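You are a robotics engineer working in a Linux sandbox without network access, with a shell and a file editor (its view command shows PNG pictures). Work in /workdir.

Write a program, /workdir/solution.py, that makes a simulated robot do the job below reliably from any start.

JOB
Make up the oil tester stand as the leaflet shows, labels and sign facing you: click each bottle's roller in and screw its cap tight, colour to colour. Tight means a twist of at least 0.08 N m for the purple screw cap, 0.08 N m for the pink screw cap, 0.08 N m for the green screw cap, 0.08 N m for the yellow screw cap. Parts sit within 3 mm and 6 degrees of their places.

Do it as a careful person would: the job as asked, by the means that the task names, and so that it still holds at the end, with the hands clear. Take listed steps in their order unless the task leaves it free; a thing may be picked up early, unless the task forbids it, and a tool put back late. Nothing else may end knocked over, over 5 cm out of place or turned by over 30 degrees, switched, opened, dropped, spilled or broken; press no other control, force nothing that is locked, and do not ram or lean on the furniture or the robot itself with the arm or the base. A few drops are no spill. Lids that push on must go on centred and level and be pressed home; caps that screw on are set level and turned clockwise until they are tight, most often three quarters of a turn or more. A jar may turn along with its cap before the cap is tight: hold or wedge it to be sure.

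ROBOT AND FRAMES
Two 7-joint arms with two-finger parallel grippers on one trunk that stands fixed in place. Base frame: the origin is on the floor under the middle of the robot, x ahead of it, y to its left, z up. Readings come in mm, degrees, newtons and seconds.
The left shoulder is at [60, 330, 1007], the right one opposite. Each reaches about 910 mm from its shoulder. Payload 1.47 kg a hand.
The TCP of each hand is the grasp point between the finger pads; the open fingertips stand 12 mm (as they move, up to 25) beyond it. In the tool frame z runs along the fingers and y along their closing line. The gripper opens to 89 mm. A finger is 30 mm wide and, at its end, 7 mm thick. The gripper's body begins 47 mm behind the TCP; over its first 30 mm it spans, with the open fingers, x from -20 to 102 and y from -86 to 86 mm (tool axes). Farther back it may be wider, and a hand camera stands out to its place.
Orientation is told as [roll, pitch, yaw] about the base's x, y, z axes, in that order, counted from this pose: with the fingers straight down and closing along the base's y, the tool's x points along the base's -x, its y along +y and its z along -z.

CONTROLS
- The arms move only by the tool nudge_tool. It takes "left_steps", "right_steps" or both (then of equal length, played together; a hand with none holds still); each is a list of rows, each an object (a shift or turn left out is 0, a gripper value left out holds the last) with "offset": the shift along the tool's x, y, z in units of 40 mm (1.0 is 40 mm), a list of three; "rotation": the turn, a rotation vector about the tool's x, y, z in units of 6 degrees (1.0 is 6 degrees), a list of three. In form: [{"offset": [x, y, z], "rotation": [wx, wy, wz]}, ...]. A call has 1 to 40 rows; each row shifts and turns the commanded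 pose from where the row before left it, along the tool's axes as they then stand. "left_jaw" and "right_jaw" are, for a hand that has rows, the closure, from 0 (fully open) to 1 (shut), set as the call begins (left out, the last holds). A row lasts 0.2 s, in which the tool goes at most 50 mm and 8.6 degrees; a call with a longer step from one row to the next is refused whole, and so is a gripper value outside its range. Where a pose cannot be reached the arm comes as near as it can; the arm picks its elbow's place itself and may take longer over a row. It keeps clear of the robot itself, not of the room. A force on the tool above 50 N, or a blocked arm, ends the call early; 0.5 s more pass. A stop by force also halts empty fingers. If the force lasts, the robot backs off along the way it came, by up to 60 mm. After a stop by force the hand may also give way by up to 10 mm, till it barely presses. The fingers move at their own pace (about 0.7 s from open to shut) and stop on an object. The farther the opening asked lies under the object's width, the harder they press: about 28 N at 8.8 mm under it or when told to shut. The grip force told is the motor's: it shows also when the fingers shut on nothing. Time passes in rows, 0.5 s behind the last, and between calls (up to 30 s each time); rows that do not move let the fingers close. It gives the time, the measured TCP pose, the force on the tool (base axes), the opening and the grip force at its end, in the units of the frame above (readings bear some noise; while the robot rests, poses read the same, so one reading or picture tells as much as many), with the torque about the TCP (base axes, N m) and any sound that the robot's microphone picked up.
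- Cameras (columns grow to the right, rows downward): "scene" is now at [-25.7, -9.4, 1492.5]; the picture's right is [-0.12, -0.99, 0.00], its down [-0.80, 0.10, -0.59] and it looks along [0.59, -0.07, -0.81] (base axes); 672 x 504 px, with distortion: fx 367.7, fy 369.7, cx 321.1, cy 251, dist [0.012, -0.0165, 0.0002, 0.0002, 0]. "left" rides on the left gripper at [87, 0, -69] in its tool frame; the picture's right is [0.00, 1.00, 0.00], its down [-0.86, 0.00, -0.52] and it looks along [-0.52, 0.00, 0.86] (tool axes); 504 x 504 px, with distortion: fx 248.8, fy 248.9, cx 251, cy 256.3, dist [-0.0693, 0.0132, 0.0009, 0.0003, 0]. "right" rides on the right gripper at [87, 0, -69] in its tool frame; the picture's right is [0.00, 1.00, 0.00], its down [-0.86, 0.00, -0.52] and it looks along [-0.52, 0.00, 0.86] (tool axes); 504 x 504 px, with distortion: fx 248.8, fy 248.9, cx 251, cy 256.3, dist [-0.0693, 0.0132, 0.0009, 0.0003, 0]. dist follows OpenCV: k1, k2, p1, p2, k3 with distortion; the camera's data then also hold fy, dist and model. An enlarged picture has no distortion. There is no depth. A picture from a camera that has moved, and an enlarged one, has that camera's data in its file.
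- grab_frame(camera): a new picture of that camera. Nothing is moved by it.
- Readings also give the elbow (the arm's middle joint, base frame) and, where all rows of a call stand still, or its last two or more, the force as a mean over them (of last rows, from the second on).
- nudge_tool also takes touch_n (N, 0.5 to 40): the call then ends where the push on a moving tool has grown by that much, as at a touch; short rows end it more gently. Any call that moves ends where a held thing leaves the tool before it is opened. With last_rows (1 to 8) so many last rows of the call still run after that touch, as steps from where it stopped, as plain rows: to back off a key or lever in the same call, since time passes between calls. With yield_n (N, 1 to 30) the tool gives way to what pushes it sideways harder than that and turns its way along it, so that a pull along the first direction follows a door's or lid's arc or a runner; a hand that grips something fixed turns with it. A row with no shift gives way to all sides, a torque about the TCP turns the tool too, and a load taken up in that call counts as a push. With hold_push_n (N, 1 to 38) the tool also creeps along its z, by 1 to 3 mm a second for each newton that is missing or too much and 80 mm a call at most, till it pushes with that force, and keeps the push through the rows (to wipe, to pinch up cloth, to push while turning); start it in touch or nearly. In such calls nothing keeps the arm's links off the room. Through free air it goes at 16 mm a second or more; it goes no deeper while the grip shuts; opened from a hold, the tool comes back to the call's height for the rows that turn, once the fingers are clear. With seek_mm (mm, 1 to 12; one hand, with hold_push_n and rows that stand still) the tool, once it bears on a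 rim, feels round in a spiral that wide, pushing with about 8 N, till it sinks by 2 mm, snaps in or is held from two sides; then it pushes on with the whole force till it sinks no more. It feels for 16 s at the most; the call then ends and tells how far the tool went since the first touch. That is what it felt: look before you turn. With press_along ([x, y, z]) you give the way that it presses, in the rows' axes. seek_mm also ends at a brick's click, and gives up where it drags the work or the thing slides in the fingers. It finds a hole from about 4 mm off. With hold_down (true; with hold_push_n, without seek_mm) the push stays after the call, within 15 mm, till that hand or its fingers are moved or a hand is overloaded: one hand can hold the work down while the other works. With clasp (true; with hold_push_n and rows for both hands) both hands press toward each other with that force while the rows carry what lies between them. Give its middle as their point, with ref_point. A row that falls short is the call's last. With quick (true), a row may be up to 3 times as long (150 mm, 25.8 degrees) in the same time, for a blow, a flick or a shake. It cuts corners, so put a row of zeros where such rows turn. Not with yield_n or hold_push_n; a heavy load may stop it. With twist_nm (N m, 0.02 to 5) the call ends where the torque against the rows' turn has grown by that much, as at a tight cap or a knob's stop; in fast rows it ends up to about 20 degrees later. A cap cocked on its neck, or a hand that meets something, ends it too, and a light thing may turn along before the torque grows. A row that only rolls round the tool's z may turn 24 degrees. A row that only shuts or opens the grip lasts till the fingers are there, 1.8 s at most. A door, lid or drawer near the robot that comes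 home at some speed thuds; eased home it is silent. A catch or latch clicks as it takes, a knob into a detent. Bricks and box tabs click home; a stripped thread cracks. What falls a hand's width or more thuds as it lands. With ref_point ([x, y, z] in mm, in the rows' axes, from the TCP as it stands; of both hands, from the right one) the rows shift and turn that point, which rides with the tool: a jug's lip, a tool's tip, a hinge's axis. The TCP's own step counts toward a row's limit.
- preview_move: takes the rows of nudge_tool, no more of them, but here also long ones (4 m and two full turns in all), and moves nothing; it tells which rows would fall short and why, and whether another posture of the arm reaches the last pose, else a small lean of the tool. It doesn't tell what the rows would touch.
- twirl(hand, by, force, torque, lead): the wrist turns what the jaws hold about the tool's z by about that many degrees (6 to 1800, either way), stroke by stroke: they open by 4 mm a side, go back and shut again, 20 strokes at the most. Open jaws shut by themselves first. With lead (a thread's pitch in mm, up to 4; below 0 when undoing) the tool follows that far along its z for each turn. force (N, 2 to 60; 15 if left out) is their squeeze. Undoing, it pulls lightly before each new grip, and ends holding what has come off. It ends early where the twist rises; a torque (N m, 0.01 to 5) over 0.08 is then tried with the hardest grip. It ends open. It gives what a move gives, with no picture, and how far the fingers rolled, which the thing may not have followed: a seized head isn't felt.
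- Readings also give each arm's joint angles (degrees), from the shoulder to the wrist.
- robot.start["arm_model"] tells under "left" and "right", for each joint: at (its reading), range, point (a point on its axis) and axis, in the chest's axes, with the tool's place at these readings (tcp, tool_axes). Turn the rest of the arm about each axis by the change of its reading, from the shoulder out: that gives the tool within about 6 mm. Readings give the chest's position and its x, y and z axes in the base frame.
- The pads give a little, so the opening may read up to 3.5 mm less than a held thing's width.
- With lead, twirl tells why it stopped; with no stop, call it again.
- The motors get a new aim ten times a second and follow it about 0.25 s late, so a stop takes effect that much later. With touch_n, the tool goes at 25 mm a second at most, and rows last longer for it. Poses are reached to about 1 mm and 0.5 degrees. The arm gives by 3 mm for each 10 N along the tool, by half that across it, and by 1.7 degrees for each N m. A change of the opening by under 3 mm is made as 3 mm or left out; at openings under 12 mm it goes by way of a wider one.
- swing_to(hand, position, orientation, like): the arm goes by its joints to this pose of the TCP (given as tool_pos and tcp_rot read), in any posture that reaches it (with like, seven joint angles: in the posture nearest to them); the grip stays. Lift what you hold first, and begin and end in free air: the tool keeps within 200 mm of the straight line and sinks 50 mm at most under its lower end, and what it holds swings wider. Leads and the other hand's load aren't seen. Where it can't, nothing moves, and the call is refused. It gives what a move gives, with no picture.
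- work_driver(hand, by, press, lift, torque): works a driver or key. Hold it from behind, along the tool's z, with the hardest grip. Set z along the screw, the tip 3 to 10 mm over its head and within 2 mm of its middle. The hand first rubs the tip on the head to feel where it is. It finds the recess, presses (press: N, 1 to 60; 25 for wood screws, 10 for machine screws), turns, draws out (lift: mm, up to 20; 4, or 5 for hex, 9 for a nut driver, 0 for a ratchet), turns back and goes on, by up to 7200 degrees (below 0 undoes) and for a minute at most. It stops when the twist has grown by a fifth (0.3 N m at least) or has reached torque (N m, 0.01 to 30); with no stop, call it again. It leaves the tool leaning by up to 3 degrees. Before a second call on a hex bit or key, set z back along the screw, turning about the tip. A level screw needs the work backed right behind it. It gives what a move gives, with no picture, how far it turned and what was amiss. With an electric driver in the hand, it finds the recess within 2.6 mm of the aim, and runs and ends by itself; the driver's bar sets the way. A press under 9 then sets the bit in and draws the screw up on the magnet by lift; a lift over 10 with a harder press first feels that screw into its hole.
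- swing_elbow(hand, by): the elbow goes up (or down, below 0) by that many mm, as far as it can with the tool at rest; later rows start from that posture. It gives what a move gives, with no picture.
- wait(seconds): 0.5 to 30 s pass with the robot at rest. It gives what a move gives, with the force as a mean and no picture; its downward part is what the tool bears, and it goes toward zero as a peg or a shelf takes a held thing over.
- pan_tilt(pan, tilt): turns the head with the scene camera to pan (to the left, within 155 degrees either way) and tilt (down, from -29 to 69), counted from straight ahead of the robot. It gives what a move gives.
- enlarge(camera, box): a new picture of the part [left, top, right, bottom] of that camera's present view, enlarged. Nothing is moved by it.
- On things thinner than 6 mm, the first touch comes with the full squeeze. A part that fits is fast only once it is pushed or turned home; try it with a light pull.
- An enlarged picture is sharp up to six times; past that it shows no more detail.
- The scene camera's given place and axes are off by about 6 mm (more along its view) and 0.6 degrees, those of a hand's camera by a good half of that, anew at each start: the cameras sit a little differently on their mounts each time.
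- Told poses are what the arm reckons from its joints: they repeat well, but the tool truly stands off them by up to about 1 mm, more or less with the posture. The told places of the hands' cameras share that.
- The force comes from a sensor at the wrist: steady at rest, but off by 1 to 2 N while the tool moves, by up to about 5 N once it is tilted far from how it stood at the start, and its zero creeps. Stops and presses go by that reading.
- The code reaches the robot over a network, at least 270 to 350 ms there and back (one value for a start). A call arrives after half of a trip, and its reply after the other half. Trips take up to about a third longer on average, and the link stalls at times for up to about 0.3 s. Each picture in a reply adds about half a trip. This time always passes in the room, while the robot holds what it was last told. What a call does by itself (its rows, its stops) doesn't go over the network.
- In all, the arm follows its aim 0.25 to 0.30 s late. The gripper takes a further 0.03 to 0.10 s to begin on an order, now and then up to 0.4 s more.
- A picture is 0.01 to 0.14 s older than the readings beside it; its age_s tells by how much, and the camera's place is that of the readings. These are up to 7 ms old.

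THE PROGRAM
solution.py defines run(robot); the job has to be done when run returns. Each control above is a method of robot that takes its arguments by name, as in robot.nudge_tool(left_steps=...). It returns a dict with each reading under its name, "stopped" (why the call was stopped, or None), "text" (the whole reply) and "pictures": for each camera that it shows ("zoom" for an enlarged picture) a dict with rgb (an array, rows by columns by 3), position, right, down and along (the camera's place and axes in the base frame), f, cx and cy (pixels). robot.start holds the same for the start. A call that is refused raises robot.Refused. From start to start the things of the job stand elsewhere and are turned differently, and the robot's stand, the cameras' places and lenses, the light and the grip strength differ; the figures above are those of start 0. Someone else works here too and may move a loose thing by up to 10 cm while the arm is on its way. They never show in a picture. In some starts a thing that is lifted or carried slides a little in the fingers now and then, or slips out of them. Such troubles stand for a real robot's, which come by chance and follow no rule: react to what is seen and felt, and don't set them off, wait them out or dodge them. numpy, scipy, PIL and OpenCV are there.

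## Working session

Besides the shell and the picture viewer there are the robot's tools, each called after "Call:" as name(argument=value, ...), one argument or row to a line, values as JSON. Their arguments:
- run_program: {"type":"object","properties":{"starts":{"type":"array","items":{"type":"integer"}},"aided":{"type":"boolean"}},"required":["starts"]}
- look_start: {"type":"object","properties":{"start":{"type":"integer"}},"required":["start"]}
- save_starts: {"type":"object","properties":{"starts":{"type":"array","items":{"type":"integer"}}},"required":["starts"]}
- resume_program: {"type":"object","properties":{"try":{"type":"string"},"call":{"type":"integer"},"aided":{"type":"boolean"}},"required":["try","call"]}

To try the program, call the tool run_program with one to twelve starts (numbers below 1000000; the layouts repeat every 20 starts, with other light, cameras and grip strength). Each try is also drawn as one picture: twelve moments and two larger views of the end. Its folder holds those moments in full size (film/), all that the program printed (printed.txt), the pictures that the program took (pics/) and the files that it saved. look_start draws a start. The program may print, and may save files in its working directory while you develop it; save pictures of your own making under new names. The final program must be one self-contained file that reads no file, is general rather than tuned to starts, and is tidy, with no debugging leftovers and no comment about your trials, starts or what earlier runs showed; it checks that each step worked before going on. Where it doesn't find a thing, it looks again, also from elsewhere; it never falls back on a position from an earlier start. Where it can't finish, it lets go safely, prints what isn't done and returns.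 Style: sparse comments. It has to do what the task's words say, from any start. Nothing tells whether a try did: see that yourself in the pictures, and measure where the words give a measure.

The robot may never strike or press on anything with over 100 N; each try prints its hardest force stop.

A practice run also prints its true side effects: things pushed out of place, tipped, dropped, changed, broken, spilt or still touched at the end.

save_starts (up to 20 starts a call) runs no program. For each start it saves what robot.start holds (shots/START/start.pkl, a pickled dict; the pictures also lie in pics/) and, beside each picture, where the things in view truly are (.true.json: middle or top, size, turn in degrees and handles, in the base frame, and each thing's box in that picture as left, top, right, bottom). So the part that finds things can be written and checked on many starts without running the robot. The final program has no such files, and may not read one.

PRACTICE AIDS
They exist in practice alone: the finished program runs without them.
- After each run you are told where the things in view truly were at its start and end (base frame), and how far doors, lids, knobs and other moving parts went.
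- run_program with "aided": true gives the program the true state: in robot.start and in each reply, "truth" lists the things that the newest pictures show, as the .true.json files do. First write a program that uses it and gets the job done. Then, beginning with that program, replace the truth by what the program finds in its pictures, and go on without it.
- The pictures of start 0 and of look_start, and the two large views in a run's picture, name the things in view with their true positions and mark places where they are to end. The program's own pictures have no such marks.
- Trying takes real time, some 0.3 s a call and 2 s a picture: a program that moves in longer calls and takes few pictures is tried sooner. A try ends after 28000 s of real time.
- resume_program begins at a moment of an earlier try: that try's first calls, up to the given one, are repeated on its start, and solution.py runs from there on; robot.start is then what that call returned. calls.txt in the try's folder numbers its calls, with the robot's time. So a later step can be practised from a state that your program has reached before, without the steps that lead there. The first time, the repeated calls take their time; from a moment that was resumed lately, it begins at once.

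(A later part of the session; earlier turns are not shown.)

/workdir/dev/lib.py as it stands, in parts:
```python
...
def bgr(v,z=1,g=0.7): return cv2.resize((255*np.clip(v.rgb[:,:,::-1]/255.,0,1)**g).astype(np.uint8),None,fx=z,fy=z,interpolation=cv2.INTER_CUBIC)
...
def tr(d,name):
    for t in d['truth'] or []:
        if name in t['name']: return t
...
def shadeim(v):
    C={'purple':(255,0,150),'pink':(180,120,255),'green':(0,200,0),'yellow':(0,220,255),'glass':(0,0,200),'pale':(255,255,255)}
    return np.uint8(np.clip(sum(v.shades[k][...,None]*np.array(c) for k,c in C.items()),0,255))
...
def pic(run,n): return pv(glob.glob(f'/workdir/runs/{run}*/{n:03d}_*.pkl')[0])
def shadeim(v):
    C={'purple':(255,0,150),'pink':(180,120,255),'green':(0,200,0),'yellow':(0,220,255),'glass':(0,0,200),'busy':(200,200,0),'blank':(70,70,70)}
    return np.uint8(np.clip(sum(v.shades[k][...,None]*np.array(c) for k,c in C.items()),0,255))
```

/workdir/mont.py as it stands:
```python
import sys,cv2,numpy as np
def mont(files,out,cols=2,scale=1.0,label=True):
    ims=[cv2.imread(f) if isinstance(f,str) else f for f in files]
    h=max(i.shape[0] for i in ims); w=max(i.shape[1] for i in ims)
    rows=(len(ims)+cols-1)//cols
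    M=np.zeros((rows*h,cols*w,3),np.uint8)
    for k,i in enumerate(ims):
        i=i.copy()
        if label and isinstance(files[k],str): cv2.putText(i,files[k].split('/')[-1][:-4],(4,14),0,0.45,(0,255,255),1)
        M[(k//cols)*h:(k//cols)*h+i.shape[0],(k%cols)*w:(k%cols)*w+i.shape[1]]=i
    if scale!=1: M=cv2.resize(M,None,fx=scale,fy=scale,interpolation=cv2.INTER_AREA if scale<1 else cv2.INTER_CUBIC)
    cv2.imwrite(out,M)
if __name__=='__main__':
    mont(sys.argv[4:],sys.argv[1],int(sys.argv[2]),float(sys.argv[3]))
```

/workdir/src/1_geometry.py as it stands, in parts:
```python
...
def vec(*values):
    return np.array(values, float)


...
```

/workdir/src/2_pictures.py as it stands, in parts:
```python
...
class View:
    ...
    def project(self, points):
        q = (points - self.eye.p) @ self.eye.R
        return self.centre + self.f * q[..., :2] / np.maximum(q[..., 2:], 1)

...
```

```bash
cd /workdir && awk '/== yellow bottle/{f=1} f' runs/046_start86/log.txt | grep -v "^$" | grep -v label_mark | cut -c1-125 | head -75; echo ======; awk '/== yellow bottle/{f=1} f' runs/046_start80/log.txt | grep -v "^$" | grep -v label_mark | cut -c1-125 | head -26
```

```text
== yellow bottle t 638.4 stand P[737.5   9.3 777.5] yaw-0.0 axis[ 0.  -0.  57.3]
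  survey c302 p69  {'yeB': [735, 295, 747], 'siS': [810, 255, 750], 'piC': [665, 220, 747], 'grC': [665, 290, 747], 'puR': [6
  find_label c304 p70 P[734.9 295.1 747.5] yaw28.0 axis[ 0.   0.  57.3] 
  locate c304 p70 P[734.9 295.1 747.5] yaw28.0 axis[ 0.   0.  57.3] 
  choose c304 p70 plan left h48 pick[28. 31.] place[-0.1 31. ] spot[719.5 -49.6 757.5] open40 
  pinpoint c306 p71 P[735.2 294.7 747.5] yaw27.2 axis[ 0.   0.  57.3] 
  SABOTAGE yellow bottle 16 25 [687.1   0.1 927.2]
  fit SETBACK DROP
== yellow bottle t 689.7 stand P[737.6   9.4 777.5] yaw-0.1 axis[ 0.  -0.  57.3]
  survey c325 p73  {'yeB': [664, 58, 768, 'L'], 'siS': [810, 255, 750], 'piC': [665, 220, 747], 'grC': [665, 290, 747], 'puR'
  locate c325 p73 P[664.5  57.9 767.9] yaw154.5 axis[-23.2 -52.2  -4. ] 
  choose c325 p73 plan left h40 pick[ 66.  25. -11.] place[90. 21.] spot[625.9 136.2 760.5] open48.68367548484537 
  pinpoint c327 p74 P[670.9  52.4 767.9] yaw144.1 axis[-32.3 -47.2  -4. ] 
   c336 t726 l [625.9, 87.0, 789.3] [-0.2, 20.9, -90.4] F [-1.0, 0.4, -0.5] w 26.8 stopped in row 8 (left hand): the force on
  rearrange c338 p74 None 
  fit SETBACK there is no room to grip it or set it in
== yellow bottle t 736.0 stand P[737.8   9.  777.5] yaw-0.0 axis[ 0.   0.  57.3]
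  survey c345 p76  {'yeB': [631, 138, 766, 'L'], 'siS': [810, 255, 750], 'piC': [665, 220, 747], 'grC': [665, 290, 747], 'puR
  locate c345 p76 P[630.6 137.9 765.6] yaw177.4 axis[ -2.6 -57.2  -0.2] 
  choose c345 p76 plan left h45 pick[-92.6 -30. ] place[-90.   60.2] spot[625.9 100.2 747.5] open45.24192542239132 
  pinpoint c347 p77 P[629.7 135.7 765.6] yaw178.8 axis[ -1.2 -57.3  -0.2] 
   c358 t776 l [626.3, 118.8, 805.7] [-0.1, 60.0, 89.6] F [-2.6, -0.6, 1.8] w 26.0 stopped in row 9 (left hand): the force on
  rearrange c360 p77 None 
  fit SETBACK there is no room to grip it or set it in
== yellow bottle t 789.1 stand P[737.8   9.4 777.5] yaw-0.0 axis[ 0.   0.  57.3]
  survey c367 p79  {'yeB': [626, 106, 747], 'siS': [810, 255, 750], 'piC': [665, 220, 747], 'grC': [665, 290, 747], 'puR': [6
  survey c373 p81  {'yeB': [626, 106, 747], 'siS': [810, 255, 750], 'piC': [665, 220, 747], 'grC': [665, 290, 747], 'puR': [6
  survey c381 p84  {'yeB': [624, 112, 750, 'L'], 'siS': [810, 255, 749], 'piC': [665, 220, 747], 'grC': [665, 290, 747], 'puR
  locate c381 p84 P[624.1 112.3 749.8] yaw87.7 axis[  2.9 -11.6  56. ] 
  choose c381 p84 plan left h45 pick[-76.   0.] place[-90.  12.] spot[625.9 100.2 747.5] open47.54092581976067 
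  pinpoint c383 p85 None 
  rearrange SETBACK it has moved
  fit SETBACK it has moved
== yellow bottle t 838.6 stand P[737.5   9.9 777.5] yaw0.0 axis[ 0.   0.  57.3]
  survey c390 p87  {'yeB': [624, 112, 750, 'L'], 'siS': [810, 255, 749], 'piC': [665, 220, 747], 'grC': [665, 290, 747], 'puR
  survey c396 p89  {'yeB': [624, 112, 750, 'L'], 'siS': [810, 255, 749], 'piC': [665, 220, 747], 'grC': [665, 290, 747], 'puR
  survey c404 p92  {'yeB': [624, 112, 750, 'L'], 'siS': [810, 255, 749], 'piC': [665, 220, 747], 'grC': [665, 290, 747], 'puR
  locate c404 p92 P[624.1 112.3 749.8] yaw87.7 axis[  2.9 -11.6  56. ] 
  choose c404 p92 plan left h45 pick[-76.   0.] place[-90.  12.] spot[625.9 100.2 747.5] open47.54092581976067 
  pinpoint c406 p93 None 
  rearrange SETBACK it has moved
  fit SETBACK it has moved
== yellow bottle t 888.3 stand P[737.3  10.1 777.5] yaw0.0 axis[ 0.   0.  57.3]
  survey c413 p95  {'yeB': [624, 112, 750, 'L'], 'siS': [810, 255, 749], 'piC': [665, 220, 747], 'grC': [665, 290, 747], 'puR
  survey c421 p98  {'yeB': [624, 112, 750, 'L'], 'siS': [810, 255, 749], 'piC': [665, 220, 747], 'grC': [665, 290, 747], 'puR
  survey c429 p101  {'yeB': [624, 112, 750, 'L'], 'siS': [810, 255, 749], 'piC': [665, 220, 747], 'grC': [665, 290, 747], 'pu
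  survey c435 p103  {'yeB': [624, 112, 750, 'L'], 'siS': [811, 256, 749], 'piC': [665, 220, 747], 'grC': [665, 290, 747], 'pu
  locate SETBACK it isn't to be seen
  fit SETBACK it isn't to be seen
== yellow bottle t 952.3 stand P[737.8   9.6 777.5] yaw-0.0 axis[ 0.   0.  57.3]
  survey c442 p105  {'siS': [810, 256, 749], 'piC': [665, 220, 747], 'grC': [665, 290, 747], 'puR': [602, 225, 751], 'yeR': [
  survey c450 p108  {'siS': [810, 256, 749], 'piC': [665, 220, 747], 'grC': [665, 290, 747], 'puR': [602, 225, 751], 'yeR': [
  survey c458 p111  {'siS': [810, 255, 749], 'piC': [665, 220, 747], 'grC': [665, 290, 747], 'puR': [602, 225, 751], 'yeR': [
  survey c464 p113  {'siS': [810, 255, 749], 'piC': [665, 220, 747], 'grC': [665, 290, 747], 'puR': [602, 225, 751], 'yeR': [
  locate SETBACK it isn't to be seen
  fit SETBACK it isn't to be seen
== yellow bottle t 1015.0 stand P[736.2   9.8 777.5] yaw-0.3 axis[ 0.   0.  57.3]
  survey c471 p115  {'siS': [810, 255, 749], 'piC': [665, 220, 747], 'grC': [665, 290, 747], 'puR': [602, 225, 751], 'yeR': [
  survey c479 p118  {'siS': [810, 255, 749], 'piC': [665, 220, 747], 'grC': [665, 290, 747], 'puR': [602, 225, 751], 'yeR': [
  survey c487 p121  {'siS': [810, 255, 749], 'piC': [665, 220, 747], 'grC': [665, 290, 747], 'puR': [602, 225, 751], 'yeR': [
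  survey c493 p123  {'siS': [810, 255, 749], 'piC': [665, 220, 747], 'grC': [665, 290, 747], 'puR': [602, 225, 751], 'yeR': [
  locate SETBACK it isn't to be seen
  fit SETBACK it isn't to be seen
== yellow bottle t 1077.5 stand P[735.9   9.8 777.5] yaw-0.3 axis[ 0.   0.  57.3]
  survey c500 p125  {'siS': [810, 256, 749], 'piC': [665, 220, 747], 'grC': [665, 290, 747], 'puR': [602, 225, 751], 'yeR': [
  survey c508 p128  {'siS': [810, 256, 749], 'piC': [665, 220, 747], 'grC': [665, 290, 747], 'puR': [602, 225, 751], 'yeR': [
  survey c516 p131  {'siS': [810, 255, 749], 'piC': [665, 220, 747], 'grC': [665, 290, 747], 'puR': [602, 225, 751], 'yeR': [
  locate c516 p131 P[618.8 112.1 750.8] yaw89.2 axis[  8.1 -11.2  55.6] 
  choose c516 p131 plan left h45 pick[-54.   0.] place[-90.  14.] spot[625.9 100.2 747.5] open51.61845729001925 
  pinpoint c518 p132 None 
  rearrange SETBACK it has moved
  fit SETBACK it has moved
== yellow bottle t 1132.1 stand P[737.4  10.  777.5] yaw0.0 axis[ 0.   0.  57.3]
  survey c525 p134  {'siS': [810, 255, 749], 'piC': [665, 220, 747], 'grC': [665, 290, 747], 'puR': [602, 225, 751], 'yeR': [
  survey c533 p137  {'siS': [810, 255, 749], 'piC': [665, 220, 747], 'grC': [665, 290, 747], 'puR': [602, 225, 751], 'yeR': [
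======
== yellow bottle t 752.3 stand P[738.    9.3 778.2] yaw-0.0 axis[ 0.   0.  57.3]
  survey c346 p76  {'yeB': [736, 295, 749], 'siS': [811, 255, 750], 'piC': [666, 220, 749], 'grC': [666, 290, 749], 'puR': [6
  find_label c348 p77 P[735.6 294.8 748.8] yaw30.0 axis[ 0.   0.  57.3] 
  locate c348 p77 P[735.6 294.8 748.8] yaw30.0 axis[ 0.   0.  57.3] 
  choose c348 p77 plan left h48 pick[30. 31.] place[-0.1 31. ] spot[720.1 -49.7 758.2] open40 
  pinpoint c350 p78 P[736.  294.8 748.8] yaw27.1 axis[ 0.   0.  57.3] 
   c362 t798 l [682.1, -49.3, 904.8] [-0.2, 31.0, 179.9] F [0.6, 1.0, -0.1] w 36.0  thud
  SABOTAGE yellow bottle 20 25 [682.1 -49.3 904.8]
  fit SETBACK DROP
== yellow bottle t 805.3 stand P[738.2   9.3 778.2] yaw-0.1 axis[ 0.   0.  57.3]
  survey c369 p80  {'yeB': [736, 295, 749], 'siS': [811, 255, 750], 'piC': [666, 220, 749], 'grC': [666, 290, 749], 'puR': [6
  survey c375 p82  {'yeB': [721, -44, 753, 'L'], 'siS': [811, 255, 750], 'piC': [666, 220, 749], 'grC': [666, 290, 749], 'puR
  locate c375 p82 P[720.7 -44.2 752.7] yaw-96.6 axis[-20.8   5.2  53.1] 
  choose c375 p82 None 
  rearrange SETBACK it lies where it can't be gripped
  fit SETBACK it lies where it can't be gripped
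== yellow bottle t 833.0 stand P[736.7   9.8 778.2] yaw-0.2 axis[ 0.   0.  57.3]
  survey c382 p84  {'yeB': [720, -45, 753, 'L'], 'siS': [811, 255, 750], 'piC': [666, 220, 749], 'grC': [666, 290, 749], 'puR
  locate c382 p84 P[720.5 -45.1 752.9] yaw-96.9 axis[-20.4   6.6  53.1] 
  choose c382 p84 None 
  rearrange SETBACK it lies where it can't be gripped
  fit SETBACK it lies where it can't be gripped
== yellow bottle t 848.0 stand P[736.9  10.  778.2] yaw-0.3 axis[ 0.   0.  57.3]
  survey c389 p86  {'yeB': [720, -47, 753, 'L'], 'siS': [811, 255, 750], 'piC': [666, 220, 749], 'grC': [666, 290, 749], 'puR
  locate c389 p86 P[719.9 -47.4 753.2] yaw-99.1 axis[-19.6   8.7  53.1] 
  choose c389 p86 None 
```

```bash
cd /workdir && cat src/4_parts.py
```

```text
# ---------------------------------------------------------------- the parts

# A part's frame lies in the middle of its foot, z along its axis; its print faces -x.

def tube(radius, low, high, spacing):
    """Points with their normals, six numbers each."""
    rows = [np.c_[ring(radius, z, 16), ring(1, 0, 16)] for z in np.arange(low + spacing / 2, high, spacing)]
    return np.vstack(rows)


def disc(inner, outer, z, spacing):
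    points = grid(steps(outer, spacing), steps(outer, spacing), [z])
    points = points[(norm(points[:, :2]) >= inner) & (norm(points[:, :2]) < outer - 0.5)]
    return np.c_[points, np.tile(UP, (len(points), 1))]


def bottle_faces(quarters, heights):
    face = grid([-13], (-8, 0, 8), heights, [-1], [0], [0]).reshape(-1, 2, 3)
    return np.vstack([(face @ turn("z", 90 * k).T).reshape(-1, 6) for k in quarters])


def card(ys, zs):
    return grid([-1], ys, zs, [-1], [0], [0])


def crescent():
    points = card(steps(14, 2), 50 + steps(14, 2))
    return points[(norm(points[:, 1:3] - (0, 50)) < 13.5) & (norm(points[:, 1:3] - (-6.5, 51.5)) > 13.7)]


def sign_print():
    """The sign's rim, both flanks of its border line and the back of its moon, as edges that rise toward the card."""
    frames = [rectangle(0, 0, 0, 60, 62.5, 4, 3), rectangle(0, 0, 0, 55.2, 57.7, 4, 4),
              rectangle(0, 0, 0, 56.8, 59.3, 4, 4)[:, ::-1]]
    moon = circle(14.5, 0, 40)[:, ::-1] - vec(0, 12.5, 0)
    flat = np.vstack(frames + [moon[moon[:, 0, 0] > -2]])
    edges = np.stack([np.full(flat.shape[:2], -1.0), flat[..., 0], flat[..., 1] + 62.5], -1)
    return edges[edges[:, 0, 2] > 20]


@dataclass(frozen=True, eq=False)
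class Kind:
    name: str
    width: float
    middle: float
    outline: np.ndarray     # corners of what the shades cover
    body: np.ndarray        # points that must not be hit
    skin: dict              # shade -> points with normals; "own" is the part's colour
    rims: np.ndarray        # edges that show from above
    sides: int = 1          # how many turns about its axis look different
    rest: float = 0         # height of its foot over the ground as it is laid out
    least_seen: float = 0.03
    tips: tuple = (90, 50)  # from upright, where the search for a fallen one begins

    def silhouette(self, view, pose):
        flat = view.project(pose(self.outline)) / view.scale(pose(self.middle * UP))
        hull = cv2.convexHull(np.float32(flat), returnPoints=False)[:, 0]
        ends = zip(self.outline[hull], self.outline[np.roll(hull, 1)], norm(flat[hull] - flat[np.roll(hull, 1)]))
        return np.vstack([line(a + (b - a) / 8, b - (b - a) / 8, 2 + int(length / 2)) for a, b, length in ends])

    def edges(self, view, pose):
        return np.vstack([self.silhouette(view, pose), self.rims])


SHOULDER_EDGES = rectangle(0, 0, 59.5, 12.75, 12.75, 2, 3)
BOTTLE = Kind(
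    "bottle", 26, 36, np.vstack([grid((-12.75, 12.75), (-12.75, 12.75), (1, 59.5)), ring(8, 76)]),
    np.vstack([block((-13, 13), (-13, 13), (0, 62), 9), ring(8.5, 76, 8)]),
    {"glass": np.vstack([bottle_faces([0], (3, 10, 17)), bottle_faces((1, 2, 3), range(3, 45, 7)),
                         disc(0, 15, 60, 6), tube(8.2, 60, 76, 16), disc(0, 8.5, 76, 5)]),
     "own": np.vstack([bottle_faces([0], (24, 29, 48, 55)), bottle_faces((1, 2, 3), (49, 55))])},
    np.vstack([SHOULDER_EDGES, circle(7.9, 76, 32), circle(6.3, 76, 24), line((13, -10, 45), (13, 10, 45), 10)]),
    sides=24)
ROLLER = Kind(
    "roller", 14.8, 13, np.vstack([ring(7.3, 8.5), ring(7.3, 18), ring(5.8, 20.8)]),
    np.vstack([ring(5.5, 0, 6), ring(7.4, 8, 8), ring(7.4, 17, 8), [(0, 0, 23)]]),
    {"own": np.vstack([tube(7.3, 8.5, 18, 3.2), disc(5.2, 7.4, 19, 1.8)])},
    np.vstack([circle(7.2, 18, 32), circle(5, 20, 32)]), rest=4, tips=())
CAP = Kind(
    "cap", 23, 17, np.vstack([ring(11.6, 0), ring(11.6, 32.3)]),
    np.vstack([ring(11.5, z, 10) for z in (0, 11, 22, 33.5)]),
    {"own": np.vstack([tube(11.3, 0, 33.5, 5.6), disc(0, 11.3, 33.5, 4.5)])}, circle(10.4, 34))
HOLDER = Kind(
    "holder", 30, 25, np.vstack([ring(15.2, 0), ring(15.2, 50)]),
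    np.vstack([ring(15, z, 10) for z in (0, 12, 25, 38, 50, 65, 79)]),
    {"own": np.vstack([tube(15, 0, 50, 7), disc(11, 15, 50, 3)]),
     "busy": np.vstack([tube(7, 56, 77, 7), disc(0, 8, 75, 4)])},
    circle(15.1, 50, 64))
SIGN = Kind(
    "sign", 2, 50, crescent()[:, :3], block((0, 0), (-60, 60), (0, 125), 10),
    {"own": crescent(), "busy": np.vstack([card((-56, 56), range(25, 120, 10)), card(steps(30, 12), (80, 97))]),
     "blank": card((-44, -26, 26, 44), (30, 48, 66))}, sign_print(), sides=36, rest=2, least_seen=0.3, tips=())


@dataclass(frozen=True)
class Part:
    kind: Kind
    colour: str

    def __str__(self):
        return self.kind.name if self.kind in (HOLDER, SIGN) else f"{self.colour} {self.kind.name}"


# ---------------------------------------------------------------- finding them

COMPASS = ring(1, 0, 12)[:, :2]


def likeness(views, part, spots, turns):
    """How well the part explains the pictures, for each pair of a foot position and an orientation."""
    keys = [part.colour if key == "own" else key for key in part.kind.skin]
    hits, weights = np.zeros((2, len(keys) + 1, len(spots)))
    in_view = 0
    for view in views:
        def place(points):
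            return spots[:, None] + points @ turns.transpose(0, 2, 1)

        def count(k, image, uv, weight):
            weight = weight * view.shows(uv)
            hits[k] += (sample(image, uv) * weight).sum(1)
            weights[k] += weight.sum(1)

        toward = np.einsum("ni,nij->nj", view.eye.p - spots - part.kind.middle * turns[:, :, 2], turns)
        toward /= norm(toward)[:, None]
        for k, (key, skin) in enumerate(zip(keys, part.kind.skin.values())):
            count(k, view.shades[key], view.project(place(skin[:, :3])), np.maximum(toward @ skin[:, 3:].T, 0))
        corners = view.project(place(part.kind.outline))
        in_view += view.shows(corners).mean(1)
        halo = np.take_along_axis(corners, np.argmax(corners @ COMPASS.T, 1)[..., None], 1)
        halo += COMPASS * (1 + 2 * view.scale(spots))[:, None, None]
        halo = np.hstack([halo, (halo + np.roll(halo, 1, 1)) / 2])
        count(-1, np.max([view.shades[key] for key in keys if key not in ("busy", "blank")], 0), halo, 1.0)
    shares = (hits[:-1] + 0.4) / (weights[:-1] + 0.5)
    facing = weights[:-1].sum(0) > part.kind.least_seen * sum(map(len, part.kind.skin.values()))
    return facing * ramp(in_view, 0.5, 1) * shares.prod(0) ** (1 / len(keys)) - hits[-1] / (weights[-1] + 1)


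def is_upright(pose):
    return pose.R[2, 2] > 0.99


def depths(kind, turns):
    """How far a part reaches below its middle, for each orientation."""
    return ((kind.middle * UP - kind.outline) @ turns[:, 2].T).max(0)


def polish(views, part, pose, strides=(4, 2, 1), leaning=False):
    """Slide and turn a pose on its ground, a leaning one about all axes, to where it explains the pictures best."""
    kind, either = part.kind, (0, -1, 1)
    moves = grid(either, either, either if kind.sides > 1 or not is_upright(pose) else [0],
                 either if leaning else [0], either if leaning and kind.sides > 1 else [0])
    for stride in strides:
        for _ in range(5):
            hinge = heading(bearing(pose.R[:, 2]) + 90)
            yaws, tips, rolls = (spin(2 * stride * np.outer(moves[:, 2 + k], axis))
                                 for k, axis in enumerate((UP, hinge, 2 * UP)))
            turns = yaws @ tips @ pose.R @ rolls
            lifts = depths(kind, turns)
            middles = pose(kind.middle * UP) + np.c_[stride * moves[:, :2], lifts - lifts[0]]
            spots = middles - kind.middle * turns[:, :, 2]
            scores = likeness(views, part, spots, turns)
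            best = np.argmax(scores)
            pose = Pose(spots[best], turns[best])
            if best == 0:
                break
    return pose, scores[best]


def postures(kind):
    """For standing, lying and leaning: the height of the middle over the ground, and the orientations."""
    yield kind.rest + kind.middle, np.array([turn("z", 360 * k / kind.sides) for k in range(kind.sides)])
    for tip in kind.tips:
        turns = turn("ZYZ", grid(range(0, 360, 20), [tip], (0, 90, 180, 270) if kind is BOTTLE else [0]))
        yield depths(kind, turns)[0], turns


def search(views, part, ground, last=None):
    """The likeliest pose of a part, near its last one or on the given ground points, and its likeness."""
    kind, found = part.kind, [last] if last and (part.kind.tips or last.R[2, 2] > 0.9999) else []
    coloured = vec(0, kind.skin["own"][:, 1].mean(), kind.middle)
    shades = [np.maximum(view.shades[part.colour], view.shades["glass"] * (kind is BOTTLE)) for view in views]
    shades = [cv2.GaussianBlur(shade, (0, 0), view.f / 80) for view, shade in zip(views, shades)]
    for height, turns in postures(kind):
        middles = ground + height * UP
        seen, covered = np.zeros((2, len(middles)))
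        for view, shade in zip(views, shades):
            uv = view.project(middles)
            seen += view.shows(uv)
            covered += view.shows(uv) * sample(shade, uv)
        cover = covered / np.maximum(seen, 1)
        order = np.argsort(-cover)[:max(150, 6000 // len(turns))]
        middles = middles[order[cover[order] > 0.15]]
        if len(middles):
            every = np.tile(turns, (len(middles), 1, 1))
            spots = np.repeat(middles, len(turns), 0) - every @ coloured
            scores = likeness(views, part, spots, every)
            found += [Pose(spots[k], every[k]) for k in np.argsort(-scores)[:3] if scores[k] > 0.3]

    def variants(pose):
        if is_upright(pose) or abs(pose.R[2, 2]) < 0.01:
            yield polish(views, part, pose)
        if not is_upright(pose):
            pose, score = polish(views, part, pose, leaning=True)
            yield pose, (score - 0.05) * (not is_upright(pose))

    pose, score = max((v for pose in found for v in variants(pose)), key=lambda v: v[1], default=(None, 0.0))
    if pose and not is_upright(pose):
        ray = pose(kind.middle * UP) - np.mean([view.eye.p for view in views], 0)
        beside_board, lower_score = max(variants(pose.shifted(-BOARD_HEIGHT * ray / ray[2])), key=lambda v: v[1])
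        if lower_score > score + 0.03 and pose(kind.outline)[:, 2].min() > ground[:, 2].min() - 3:
            return beside_board, lower_score
    return pose, score


def fit_standing(view, kind, guess, reach):
    """A standing part's exact pose from the edges in a close picture, or None."""
    shots = [(view, view.tone, SHOULDER_EDGES if kind is BOTTLE else kind.edges)]
    if kind is CAP:
        shots.append((view, view.tint, kind.silhouette))
    pose = best_shift(shots, guess, grid(steps(reach, 0.5), steps(reach, 0.5), [0]))
    pose, share = fit_edges(shots, pose, vec(2, 2, 1, 0, 0, 6 * (kind is BOTTLE)), (2, 1.2, 0.7, 0.5))
    return Pose(np.r_[pose.p[:2], guess.p[2]], pose.R) if share > 0.45 else None


def pinpoint(view, part, guess):
    """A part's exact pose from a picture taken over it, or None if it isn't there."""
    if not is_upright(guess):
        pose, score = polish([view], part, guess, (3, 1.5, 0.7))
        return pose if score > 0.5 else None
    pose = fit_standing(view, part.kind, guess, 9)
    if pose and (part.kind is HOLDER or likeness([view], part, pose.p[None], pose.R[None])[0] > 0.25):
        return pose
    return None


def label_mark(view, part, pose):
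    """Near 1 if the face of a bottle that should bear the label does, near -1 if it is bare glass."""
    uv = view.project(pose(bottle_faces([0], (24, 26.5, 29))[:, :3]))
    return np.mean(sample(view.shades[part.colour], uv) - sample(view.shades["glass"], uv))


def follow_slide(view, part, held, grip, down):
    """A held part's pose, all in the tool's frame: as it was, slid and swung about the grip, or None."""
    kind, found = part.kind, []
    usual = len(kind.edges(view, held))
    slides = [drop * turn("y", slant) @ down for drop in range(0, int(0.9 * kind.middle), 3)
              for slant in ((0, -7.5, 7.5) if drop > 6 else [0])]
    for slide, swing in product(slides, steps(24, 4 if kind is BOTTLE else 8)):
        guess = Pose(grip + slide, turn("y", swing)) @ Pose(-grip) @ held
        pose, share = fit_edges([(view, view.tone, kind.edges)], guess, vec(2, 0.7, 2.5, 0, 3, 0), (1.2, 0.8, 0.5, 0.4))
        uv, normals = project_edges(view, pose(kind.edges(view, pose)))
        normals *= 0.3 * view.scale(pose(kind.middle * UP))
        contrast = np.tanh(norm(sample(view.tone, uv + normals) - sample(view.tone, uv - normals)) / 20)
        score = (contrast - 0.4).sum() / usual
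        shift = pose(kind.middle * UP) - held(kind.middle * UP)
        swung = norm(pose.R[:, 2] - held.R[:, 2]) * kind.middle > 1.3
        dropped = shift @ down > 2.5
        if swung or norm(shift) > 3:
            found.append((score - (1.5 + 0.4 * swung + 3 * (not dropped)) / kind.middle, share, pose))
        else:
            found.append((score, share, held.shifted(0.6 * (shift - down * (shift @ down)))))
    _, share, pose = max(found, key=lambda f: f[0])
    return pose if share > 0.5 else None


def fit_sign(view, guesses, spread):
    shots = [(view, view.tone[..., 2], SIGN.rims)]
    pose, share = max((fit_edges(shots, g, spread, (2, 1.2, 0.7, 0.5)) for g in guesses), key=lambda f: f[1])
    return pose if share > 0.5 else None
```

```bash
cd /workdir/dev && cat lib.py && ls ../runs/046_start86 | sed -n 76,86p && sed -n 1,146p ../src/2_pictures.py
```

```text
import glob,pickle,sys,time,os
import numpy as np
np.set_printoptions(precision=2,suppress=True,linewidth=200)
for _f in sorted(glob.glob('/workdir/src/*.py')): exec(compile(open(_f).read(),_f,'exec'),globals())
def load(f): return pickle.load(open(f,'rb'))
def files(run,pat,h=None): return [f for f in sorted(glob.glob(f'{run}/*_{pat}.pkl')) if h is None or load(f)['cam']==h]
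def tool_of(d):
    h=d['cam'];s=d['state'];return Pose(s[h+'_tool_pos'],Rotation.from_euler('xyz',s[h+'_tcp_rot'],degrees=True).as_matrix()@np.diag([-1.,1,-1]))
RUNS=sorted(glob.glob('/workdir/runs/028_*'))
def dots(im,uv,col=(0,255,255),z=1,r=1):
    for u in np.reshape(uv,(-1,2)): cv2.circle(im,tuple(((u+.5)*z-.5).round().astype(int)),r,col,-1)
def bgr(v,z=1,g=0.7): return cv2.resize((255*np.clip(v.rgb[:,:,::-1]/255.,0,1)**g).astype(np.uint8),None,fx=z,fy=z,interpolation=cv2.INTER_CUBIC)
sys.path.insert(0,'/workdir')
from mont import mont
def tr(d,name):
    for t in d['truth'] or []:
        if name in t['name']: return t
def cal(run,h):
    c=load('/workdir/dev/cal2.pkl')[run,h];return Pose(c[0],c[1]),Pose(c[2],c[3])
def view(f,**k):
    d=load(f);v=View(d,cal(os.path.dirname(f),d['cam'])[0],**k);v.d=d;return v
_B={}
def bview(f):
    d=load(f);k=(os.path.dirname(f),d['cam'])
    if k not in _B: _B[k]=white_balance(view(files(k[0],'stand',k[1])[0]),Pose((737,10,779)))
    return view(f,balance=_B[k])
def shadeim(v):
    C={'purple':(255,0,150),'pink':(180,120,255),'green':(0,200,0),'yellow':(0,220,255),'glass':(0,0,200),'pale':(255,255,255)}
    return np.uint8(np.clip(sum(v.shades[k][...,None]*np.array(c) for k,c in C.items()),0,255))
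BOT={'purple':'calm','pink':'love','green':'luck','yellow':'joy'}
def tname(p): return BOT[p.colour] if p.kind is BOTTLE else p.colour+' screw' if p.kind is CAP else p.colour+' roller' if p.kind is ROLLER else p.kind.name
HC={'bottle':38,'cap':16.7,'roller':11.4,'holder':39.4,'sign':62.5}
KIND={k.name:k for k in(BOTTLE,ROLLER,CAP,HOLDER,SIGN)}
def centred(v,kind):
    T=[t for t in v.d['truth'] if kind in t['name']]
    return min(T,key=lambda t:norm(v.project(vec(*t['centre']))-252)) if T else None
def tpose(t,kind):
    z=t['foot_top_z'][0];return Pose((t['centre'][0],t['centre'][1],z),turn('z',t['yaw']+90 if kind in('bottle','sign') else 0))
def pv(f):
    d=load(f);d['rgb']=cv2.imdecode(d['rgb'],cv2.IMREAD_UNCHANGED)
    v=View(d,Pose(*d['corr']) if 'corr' in d else Pose(),d.get('balance',1.0));v.d=d;v.stand=d['stand'] and Pose(*d['stand']);return v
def pic(run,n): return pv(glob.glob(f'/workdir/runs/{run}*/{n:03d}_*.pkl')[0])
def shadeim(v):
    C={'purple':(255,0,150),'pink':(180,120,255),'green':(0,200,0),'yellow':(0,220,255),'glass':(0,0,200),'busy':(200,200,0),'blank':(70,70,70)}
    return np.uint8(np.clip(sum(v.shades[k][...,None]*np.array(c) for k,c in C.items()),0,255))
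076_yellow-bottle_survey.pkl
077_yellow-bottle_take.pkl
078_yellow-bottle_survey.pkl
079_yellow-bottle_survey.pkl
080_yellow-bottle_survey.pkl
081_yellow-bottle_survey.pkl
082_yellow-bottle_survey.pkl
083_yellow-bottle_survey.pkl
084_yellow-bottle_survey.pkl
085_yellow-bottle_take.pkl
086_yellow-bottle_survey.pkl

# ---------------------------------------------------------------- pictures

def ramp(x, zero, one):
    return np.clip((x - zero) / (one - zero), 0, 1)


def sample(image, uv, border=cv2.BORDER_REPLICATE):
    flat = np.float32(uv).reshape(-1, 2)
    maps = np.pad(flat, ((0, -len(flat) % 1024), (0, 0))).reshape(-1, 1024, 2)
    values = cv2.remap(image, maps, None, cv2.INTER_LINEAR, borderMode=border)
    return values.reshape(-1, *image.shape[2:])[:len(flat)].reshape(*uv.shape[:-1], *image.shape[2:])


class View:
    """An enlarged (pinhole) picture with the pose of its camera."""

    def __init__(self, picture, correction=Pose(), balance=1.0):
        axes = np.c_[picture["right"], picture["down"], picture["along"]]
        self.eye = Pose(picture["position"], Rotation.from_matrix(axes).as_matrix()) @ correction
        self.f, self.centre = picture["f"], vec(picture["cx"], picture["cy"])
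        self.rgb = cv2.GaussianBlur(np.float32(picture["rgb"] * balance), (0, 0), 0.8)

    def project(self, points):
        q = (points - self.eye.p) @ self.eye.R
        return self.centre + self.f * q[..., :2] / np.maximum(q[..., 2:], 1)

    def unproject(self, uv, z):
        ray = self.eye.R @ np.r_[(uv - self.centre) / self.f, 1]
        return self.eye.p + ray * (z - self.eye.p[2]) / ray[2]

    def scale(self, point):
        return self.f / ((point - self.eye.p) @ self.eye.R[:, 2])

    def shows(self, uv, margin=3):
        return np.all((uv > margin) & (uv < vec(*self.rgb.shape[1::-1]) - 1 - margin), -1)

    @cached_property
    def tone(self):
        return np.sqrt(self.rgb) * 16

    @cached_property
    def tint(self):
        return 128 * self.rgb / (self.rgb.mean(2, keepdims=True) + 12)

    @cached_property
    def shades(self):
        """For each shade, how well each pixel shows it (0 to 1)."""
        hue, saturation, value = cv2.split(cv2.cvtColor(self.rgb / 255, cv2.COLOR_RGB2HSV))
        small = cv2.resize(np.uint8(value.clip(0.02, 1) * 255), None, fx=0.25, fy=0.25, interpolation=cv2.INTER_AREA)
        surroundings = cv2.medianBlur(small, min(int(self.f / 8) | 1, 125)) / np.float32(255)
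        light = value / cv2.resize(surroundings, value.shape[::-1])
        grain = self.f / 160
        detail = cv2.GaussianBlur(abs(light - cv2.GaussianBlur(light, (0, 0), grain)), (0, 0), grain)

        def near(centre, full, none):
            return ramp(abs(wrap(hue - centre)), none, full)

        shades = {
            "purple": near(275, 35, 60) * ramp(saturation, 0.08, 0.2),
            "pink": near(350, 20, 32) * ramp(saturation, 0.15, 0.27) * ramp(light, 0.45, 0.6),
            "green": near(125, 45, 60) * ramp(saturation, 0.15, 0.28),
            "yellow": near(48, 8, 13) * ramp(saturation, 0.52, 0.66),
            "busy": ramp(detail, 0.02, 0.06) * ramp(saturation, 0.5, 0.35),
            "blank": ramp(detail, 0.05, 0.02) * ramp(saturation, 0.3, 0.22) * ramp(light, 0.6, 1.0),
        }
        dark = np.maximum(near(10, 25, 38) * ramp(light, 0.66, 0.48), ramp(light, 0.36, 0.26))
        shades["glass"] = dark * (1 - shades["purple"]) * (1 - shades["green"]) * (1 - shades["yellow"])
        return shades

    def explain(self, points, shades=None, level=0.25):
        """Play down the pixels that the hull of these points accounts for, in all shades or the given ones."""
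        mask = np.zeros(self.rgb.shape[:2], np.uint8)
        cv2.fillConvexPoly(mask, cv2.convexHull(np.int32(self.project(points).clip(-9999, 9999).round())), 1)
        mask = cv2.dilate(mask, np.ones((5, 5), np.uint8)) > 0
        for shade in map(self.shades.get, shades or self.shades):
            shade[mask] = np.minimum(shade[mask], level)


def find_edges(image, uv, normals, reach):
    """Offset and strength of the best edge along each normal; in a one-channel image only rising ones count."""
    offsets = steps(np.ceil(reach) + 1, 0.5)
    uv, normals = uv[:, None, None], normals[:, None, None]
    spots = uv + offsets[:, None, None] * normals + vec(-2, 0, 2)[:, None] * normals[..., ::-1] * vec(-1, 1)
    profile = sample(image, spots).mean(2)
    slope = profile[:, 2:] - profile[:, :-2]
    slope, offsets = slope if image.ndim == 2 else norm(slope), offsets[1:-1]
    inner = slope[:, 1:-1]
    peaks = np.where((inner >= slope[:, :-2]) & (inner >= slope[:, 2:]), inner, 0)
    best = np.argmax(peaks * np.exp(-0.5 * (offsets[1:-1] / reach) ** 2), 1)
    rows = np.arange(len(best))
    before, top, after = slope[rows, best], slope[rows, best + 1], slope[rows, best + 2]
    fine = 0.25 * (after - before) / np.maximum(2 * top - before - after, 1e-3)
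    return offsets[best + 1] + np.clip(fine, -0.5, 0.5), peaks[rows, best]


def project_edges(view, edges):
    uv = view.project(edges)
    along = uv[:, 1] - uv[:, 0]
    return uv[:, 0], along[:, ::-1] * vec(-1, 1) / np.maximum(norm(along), 1e-9)[:, None]


def fit_edges(shots, pose, spread, reaches, faintest=4.0):
    """Move a pose till its edges lie on those in the pictures; also tell the share that do.

    Each shot is (view, image, edges); spread gives how far each shift and turn may be off.
    """
    start, x = pose, np.zeros(6)
    prior = np.diag(1 / np.maximum(spread, 1e-4) ** 2)

    def moved(x):
        return Pose(start.p + x[:3], spin(x[3:]) @ start.R)

    for reach in reaches:
        slopes, gaps, count = [], [], 0
        for view, image, edges in shots:
            edges = edges(view, pose) if callable(edges) else edges
            uv, normals = project_edges(view, pose(edges))
            scale = view.scale(pose(edges[:, 0].mean(0)))
            offset, strength = find_edges(image, uv, normals, max(1.5, reach * scale))
            shown = view.shows(uv)
            keep = shown & (strength > faintest)
            count += shown.sum()
            nudged = [view.project(moved(x + 0.01 * e)(edges[:, 0])) for e in np.eye(6)]
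            slopes.append(np.stack([((n - uv) * normals).sum(1) / 0.01 for n in nudged], 1)[keep] / scale)
            gaps.append(offset[keep] / scale)
        slopes, gaps, change = np.vstack(slopes), np.concatenate(gaps), np.zeros(6)
        for width in (1.0, 0.6, 0.35, 0.25, 0.25):
            weighted = slopes.T / (1 + ((gaps - slopes @ change) / (width * reach)) ** 2) / 0.3 ** 2
            change = np.linalg.solve(weighted @ slopes + prior, weighted @ gaps - prior @ x)
        x = x + change
        pose = moved(x)
    return pose, np.sum(abs(gaps - slopes @ change) < 0.7 * reaches[-1]) / max(count, 1)


def best_shift(shots, pose, shifts):
    """The shift of a pose that lays its edges on the strongest edges in the pictures."""
    total = 0
    for view, image, edges in shots:
        edges = pose(edges(view, pose) if callable(edges) else edges)
        normals = project_edges(view, edges)[1] * max(1.0, 0.4 * view.scale(edges[:, 0].mean(0)))
        uv = view.project(edges[:, 0] + shifts[:, None])
        rise = sample(image, uv + normals) - sample(image, uv - normals)
        total = total + np.tanh((rise if image.ndim == 2 else norm(rise)) / 20).sum(1)
    return pose.shifted(shifts[np.argmax(total)])
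```

```bash
cd /workdir/dev && cat > x1.py <<'E'
from lib import *
ims=[]
for run,ns in (('046_start86',(78,79,85)),('046_start80',(81,82,84))):
  for n in ns:
    v=pic(run,n); t=tr(v.d,'joy'); print(run,n,t and (t['centre'],t.get('yaw'),t.get('foot_top_z'),t.get('tilt')))
    c=vec(*t['centre']) if t else vec(700,-40,800)
    uv=v.project(c); x,y=np.clip(uv.astype(int)-90,0,v.rgb.shape[0]-180)
    ims+= [cv2.resize(bgr(v)[y:y+180,x:x+180],None,fx=1.6,fy=1.6),cv2.resize(shadeim(v)[y:y+180,x:x+180],None,fx=1.6,fy=1.6)]
cv2.imwrite('/tmp/a.png',np.vstack([np.hstack(ims[:6]),np.hstack(ims[6:])]))
E
python3 x1.py
```

```text
046_start86 78 ([627.0, 101.0, 787.0], 0.0, [749.0, 825.0], 0)
046_start86 79 ([627.0, 101.0, 787.0], 0.0, [749.0, 825.0], 0)
046_start86 85 ([627.0, 101.0, 787.0], 0.0, [749.0, 825.0], 0)
046_start80 81 ([687.0, -49.0, 817.0], -90.0, [779.0, 855.0], 0)
046_start80 82 ([687.0, -49.0, 817.0], -90.0, [779.0, 855.0], 0)
046_start80 84 ([687.0, -49.0, 817.0], -90.0, [779.0, 855.0], 0)
```

View /tmp/a.png

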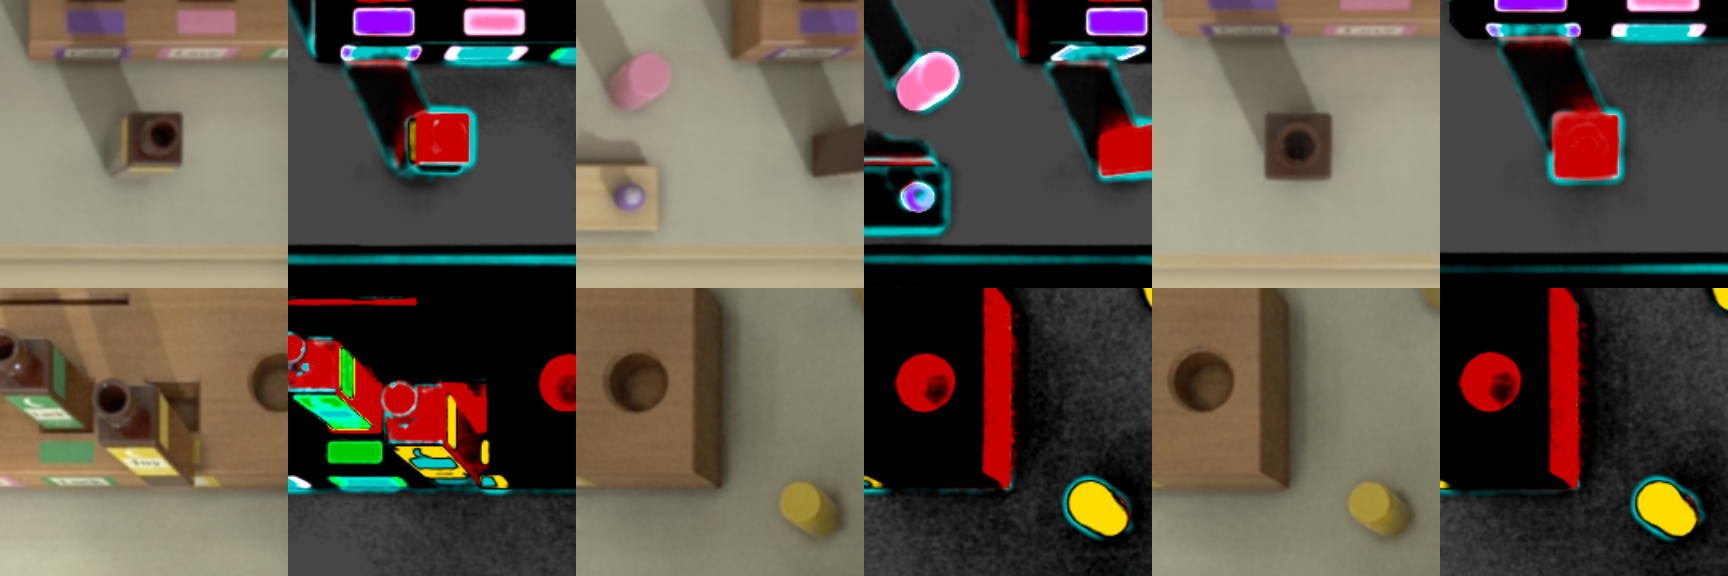

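```bash
cd /workdir/dev && cat ../src/3_calib.py | sed -n 1,87p | cut -c1-130; cat w5.py | head -50
```

```text
# ---------------------------------------------------------------- hand camera

# Outline of a finger: ends of each edge as (tool x, outward from the pad, tool z from the tip) and its samples.
FINGER_EDGES = (
    ((10, 0, -1.56), (-10, 0, -1.56), 14),
    ((-14.54, 0, -7), (-14.54, 0, -22), 12),
    ((15.96, 6.88, -18), (15.96, 6.88, -5), 14),
    ((15.53, 6, -2.26), (15.53, 3, -2.26), 5),
    ((7.88, 13.86, -30), (7.88, 13.86, -13), 12),
)


def fingertip(width):
    """How far the fingertips stand beyond the TCP at this opening."""
    return np.sqrt(55 ** 2 - (width / 2 - 9) ** 2) - 29.9


def finger_edges(width, side):
    edges = [line(a, b, n) if side > 0 else line(b, a, n) for a, b, n in FINGER_EDGES]
    return (np.vstack(edges) + vec(0, width / 2, fingertip(width))) * vec(1, side, 1)


def camera_correction(pictures, mount):
    """How the camera truly sits, from (view, opening, side) pictures of the fingers."""
    shots = []
    for view, width, side in pictures:
        view.eye = Pose()
        shots.append((view, view.tone.mean(2), mount.inverse()(finger_edges(width, side))))
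    pose = best_shift(shots, Pose(), grid(steps(9, 0.75), steps(9, 0.75), steps(12, 1.5)))
    pose, share = fit_edges(shots, pose, vec(4, 4, 6, 0.3, 0.3, 0.3), (2, 1.2, 0.8, 0.5, 0.4, 0.4))
    return pose.inverse(), share


# ---------------------------------------------------------------- the stand

# The stand's frame lies in the middle of its top, x away from the robot.
COLOURS = ("purple", "pink", "green", "yellow")
STAND_HEIGHT = 30
BOARD_HEIGHT = 9
PATCH = {colour: vec(-44, 115 - 58 * k, 0) for k, colour in enumerate(COLOURS)}
SOCKET = {colour: vec(-18, 115 - 58 * k, -20) for k, colour in enumerate(COLOURS)}
HOLE = vec(-5, -118, -14)
SLOT = vec(40, 28, -16)
PATCH_EDGES = np.vstack([rectangle(*p, 6, 15) for p in PATCH.values()])
SOCKET_EDGES = {colour: rectangle(x, y, -2, 13.5, 13.5) for colour, (x, y, _) in SOCKET.items()}
HOLE_EDGES = circle(16, -2, 40) + HOLE * (1, 1, 0)
SLOT_EDGES = rectangle(*SLOT[:2], -2, 1.5, 61.4, 4, 1.3)
STAND_BODY = block((-55, 55), (-150, 150), (-STAND_HEIGHT, 0), 10)
STAND_TOP = block((-45, 45), (-140, 140), (0, 0), 5)
NAME_PLATE = block((-11, -11), (-22, 22), (-STAND_HEIGHT, 0), 50)
# What has the shades of a part on the bare stand.
STAND_MARKS = (*((p + block((-6, 6), (-15, 15), (0, 0), 30), [colour]) for colour, p in PATCH.items()),
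               *((p + NAME_PLATE, [colour, "busy"]) for colour, p in PATCH.items()),
               *((edges[:, 0], ["glass"]) for edges in (HOLE_EDGES, SLOT_EDGES, *SOCKET_EDGES.values())))


def white_balance(view, stand):
    """Gains that give the stand's four colour patches their usual mean colour."""
    spots = [stand(p + grid(steps(3, 3), steps(9, 3), [0])) for p in PATCH.values()]
    return vec(118, 100, 82) / np.mean([np.median(sample(view.rgb, view.project(s)), 0) for s in spots], 0)


def fit_stand(view, guess, doubt, filled=()):
    """The stand's pose near a guess whose height is in this much doubt; filled sockets don't count."""
    edges = [PATCH_EDGES, HOLE_EDGES, *(e for colour, e in SOCKET_EDGES.items() if colour not in filled)]
    edges = np.vstack(edges if filled else edges + [SLOT_EDGES])
    return fit_edges([(view, view.tone, edges)], guess, vec(5, 5, doubt, 0, 0, 3), (2.5, 1.5, 0.8, 0.8))


def find_stand(view, level=None, filled=()):
    """The stand's pose from its purple and green patches, or None."""
    def blobs(colour):
        _, _, stats, centres = cv2.connectedComponentsWithStats(np.uint8(view.shades[colour] > 0.5))
        return [view.unproject(c, view.eye.p[2] - 1) - view.eye.p for c in centres[1:][stats[1:, 4] > 20]]

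    best, best_share = None, 0.4
    for purple, green in product(blobs("purple"), blobs("green")):
        depth = norm(PATCH["purple"] - PATCH["green"]) / max(norm(purple - green), 1e-6)
        yaw = wrap(bearing(purple - green) - 90)
        if 100 < depth < 1000 and abs(yaw) < 50:
            R = turn("z", yaw)
            depth, doubt = (view.eye.p[2] - level, 0) if level else (depth, 5)
            pose, share = fit_stand(view, Pose(view.eye.p + depth * purple - R @ PATCH["purple"], R), doubt, filled)
            if share > best_share:
                best, best_share = pose, share
    return best
from lib import *
import lib
from multiprocessing import Pool
import re
def groups(run):
    out=[]
    for l in open(run+'/log.txt'):
        m=re.match(r'\s+survey c\d+ p(\d+)',l)
        if m:
            n=int(m[1]);g=[]
            while len(g)<3 and glob.glob(f'{run}/{n:03d}_*_survey.pkl') and (not out or n>out[-1][-1]): g.insert(0,n);n-=1
            if len(g)>=2: out.append(g)
    return out
def one(a):
    run,g=a;vs=[pv(glob.glob(f'{run}/{n:03d}_*.pkl')[0]) for n in g]
    j=Job.__new__(Job);j.stand=vs[-1].stand;j.site=Pose((737,10,j.stand.p[2]));j.loose={};j.delivered=set()
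    side=1 if vs[0].d['cam']=='left' else -1;T={}
    for p in LEAFLET_ORDER:
        t=next((t for t in (tr(v.d,tname(p)) for v in vs) if t),None)
        c=j.stand(place_on_stand(p))
        if t and norm(vec(*t['centre'][:2])-c[:2])<9 and t['tilt']<7: j.delivered.add(p)
        elif t: T[p]=t
    for p in LEAFLET_ORDER:
        if p not in T and LEAFLET_ORDER.index(p)<max([LEAFLET_ORDER.index(q) for q in j.delivered],default=0) and p.kind is not SIGN: j.delivered.add(p)
    sc={};_s=lib.search
    def srch(v,p,*a):
        r=_s(v,p,*a);sc[p]=r;return r
    lib.search=srch;t0=time.time();found=j.find_parts(vs,side);lib.search=_s
    out=[]
    for p,(pose,s) in sc.items():
        t=T.get(p)
        here=t and -30<side*(t['centre'][1]-10)<420 and t['centre'][2]>700
        e=norm(pose(HC[p.kind.name]*UP)-t['centre']) if t and pose else 999
        out.append((run[-11:],g[-1],str(p),bool(here),t and t['tilt'],t and [int(x) for x in t['centre']],round(s,2),round(e,1),pose and round(90-elevation(pose.R[:,2])),time.time()-t0))
    return out
def pick():
    S=[];seen=set()
    for run in sorted(glob.glob('/workdir/runs/03[1-58]_*')+glob.glob('/workdir/runs/04[25]_*')):
        if not os.path.exists(run+'/log.txt'): continue
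        for g in groups(run):
            d=load(glob.glob(f'{run}/{g[-1]:03d}_*.pkl')[0])
            if not d['truth']: continue
            key={(run,d['cam'],len(g),t['name'],*np.round(vec(*t['centre'])/6)) for t in d['truth'] if t.get('tilt',0)>7 and t['centre'][2]>700 and (t['centre'][1]-10)*(1 if d['cam']=='left' else -1)>-30}
            if key-seen or (run,d['cam']) not in seen and '034' in run: S.append((run,g))
            seen|=key|{(run,d['cam'])}
    return S
if __name__=='__main__':
    S=pick();print(len(S),'surveys')
    with Pool(2) as P: R=[r for o in P.map(one,S,1) for r in o]
    pickle.dump(R,open('/tmp/w5.pkl','wb'))
```

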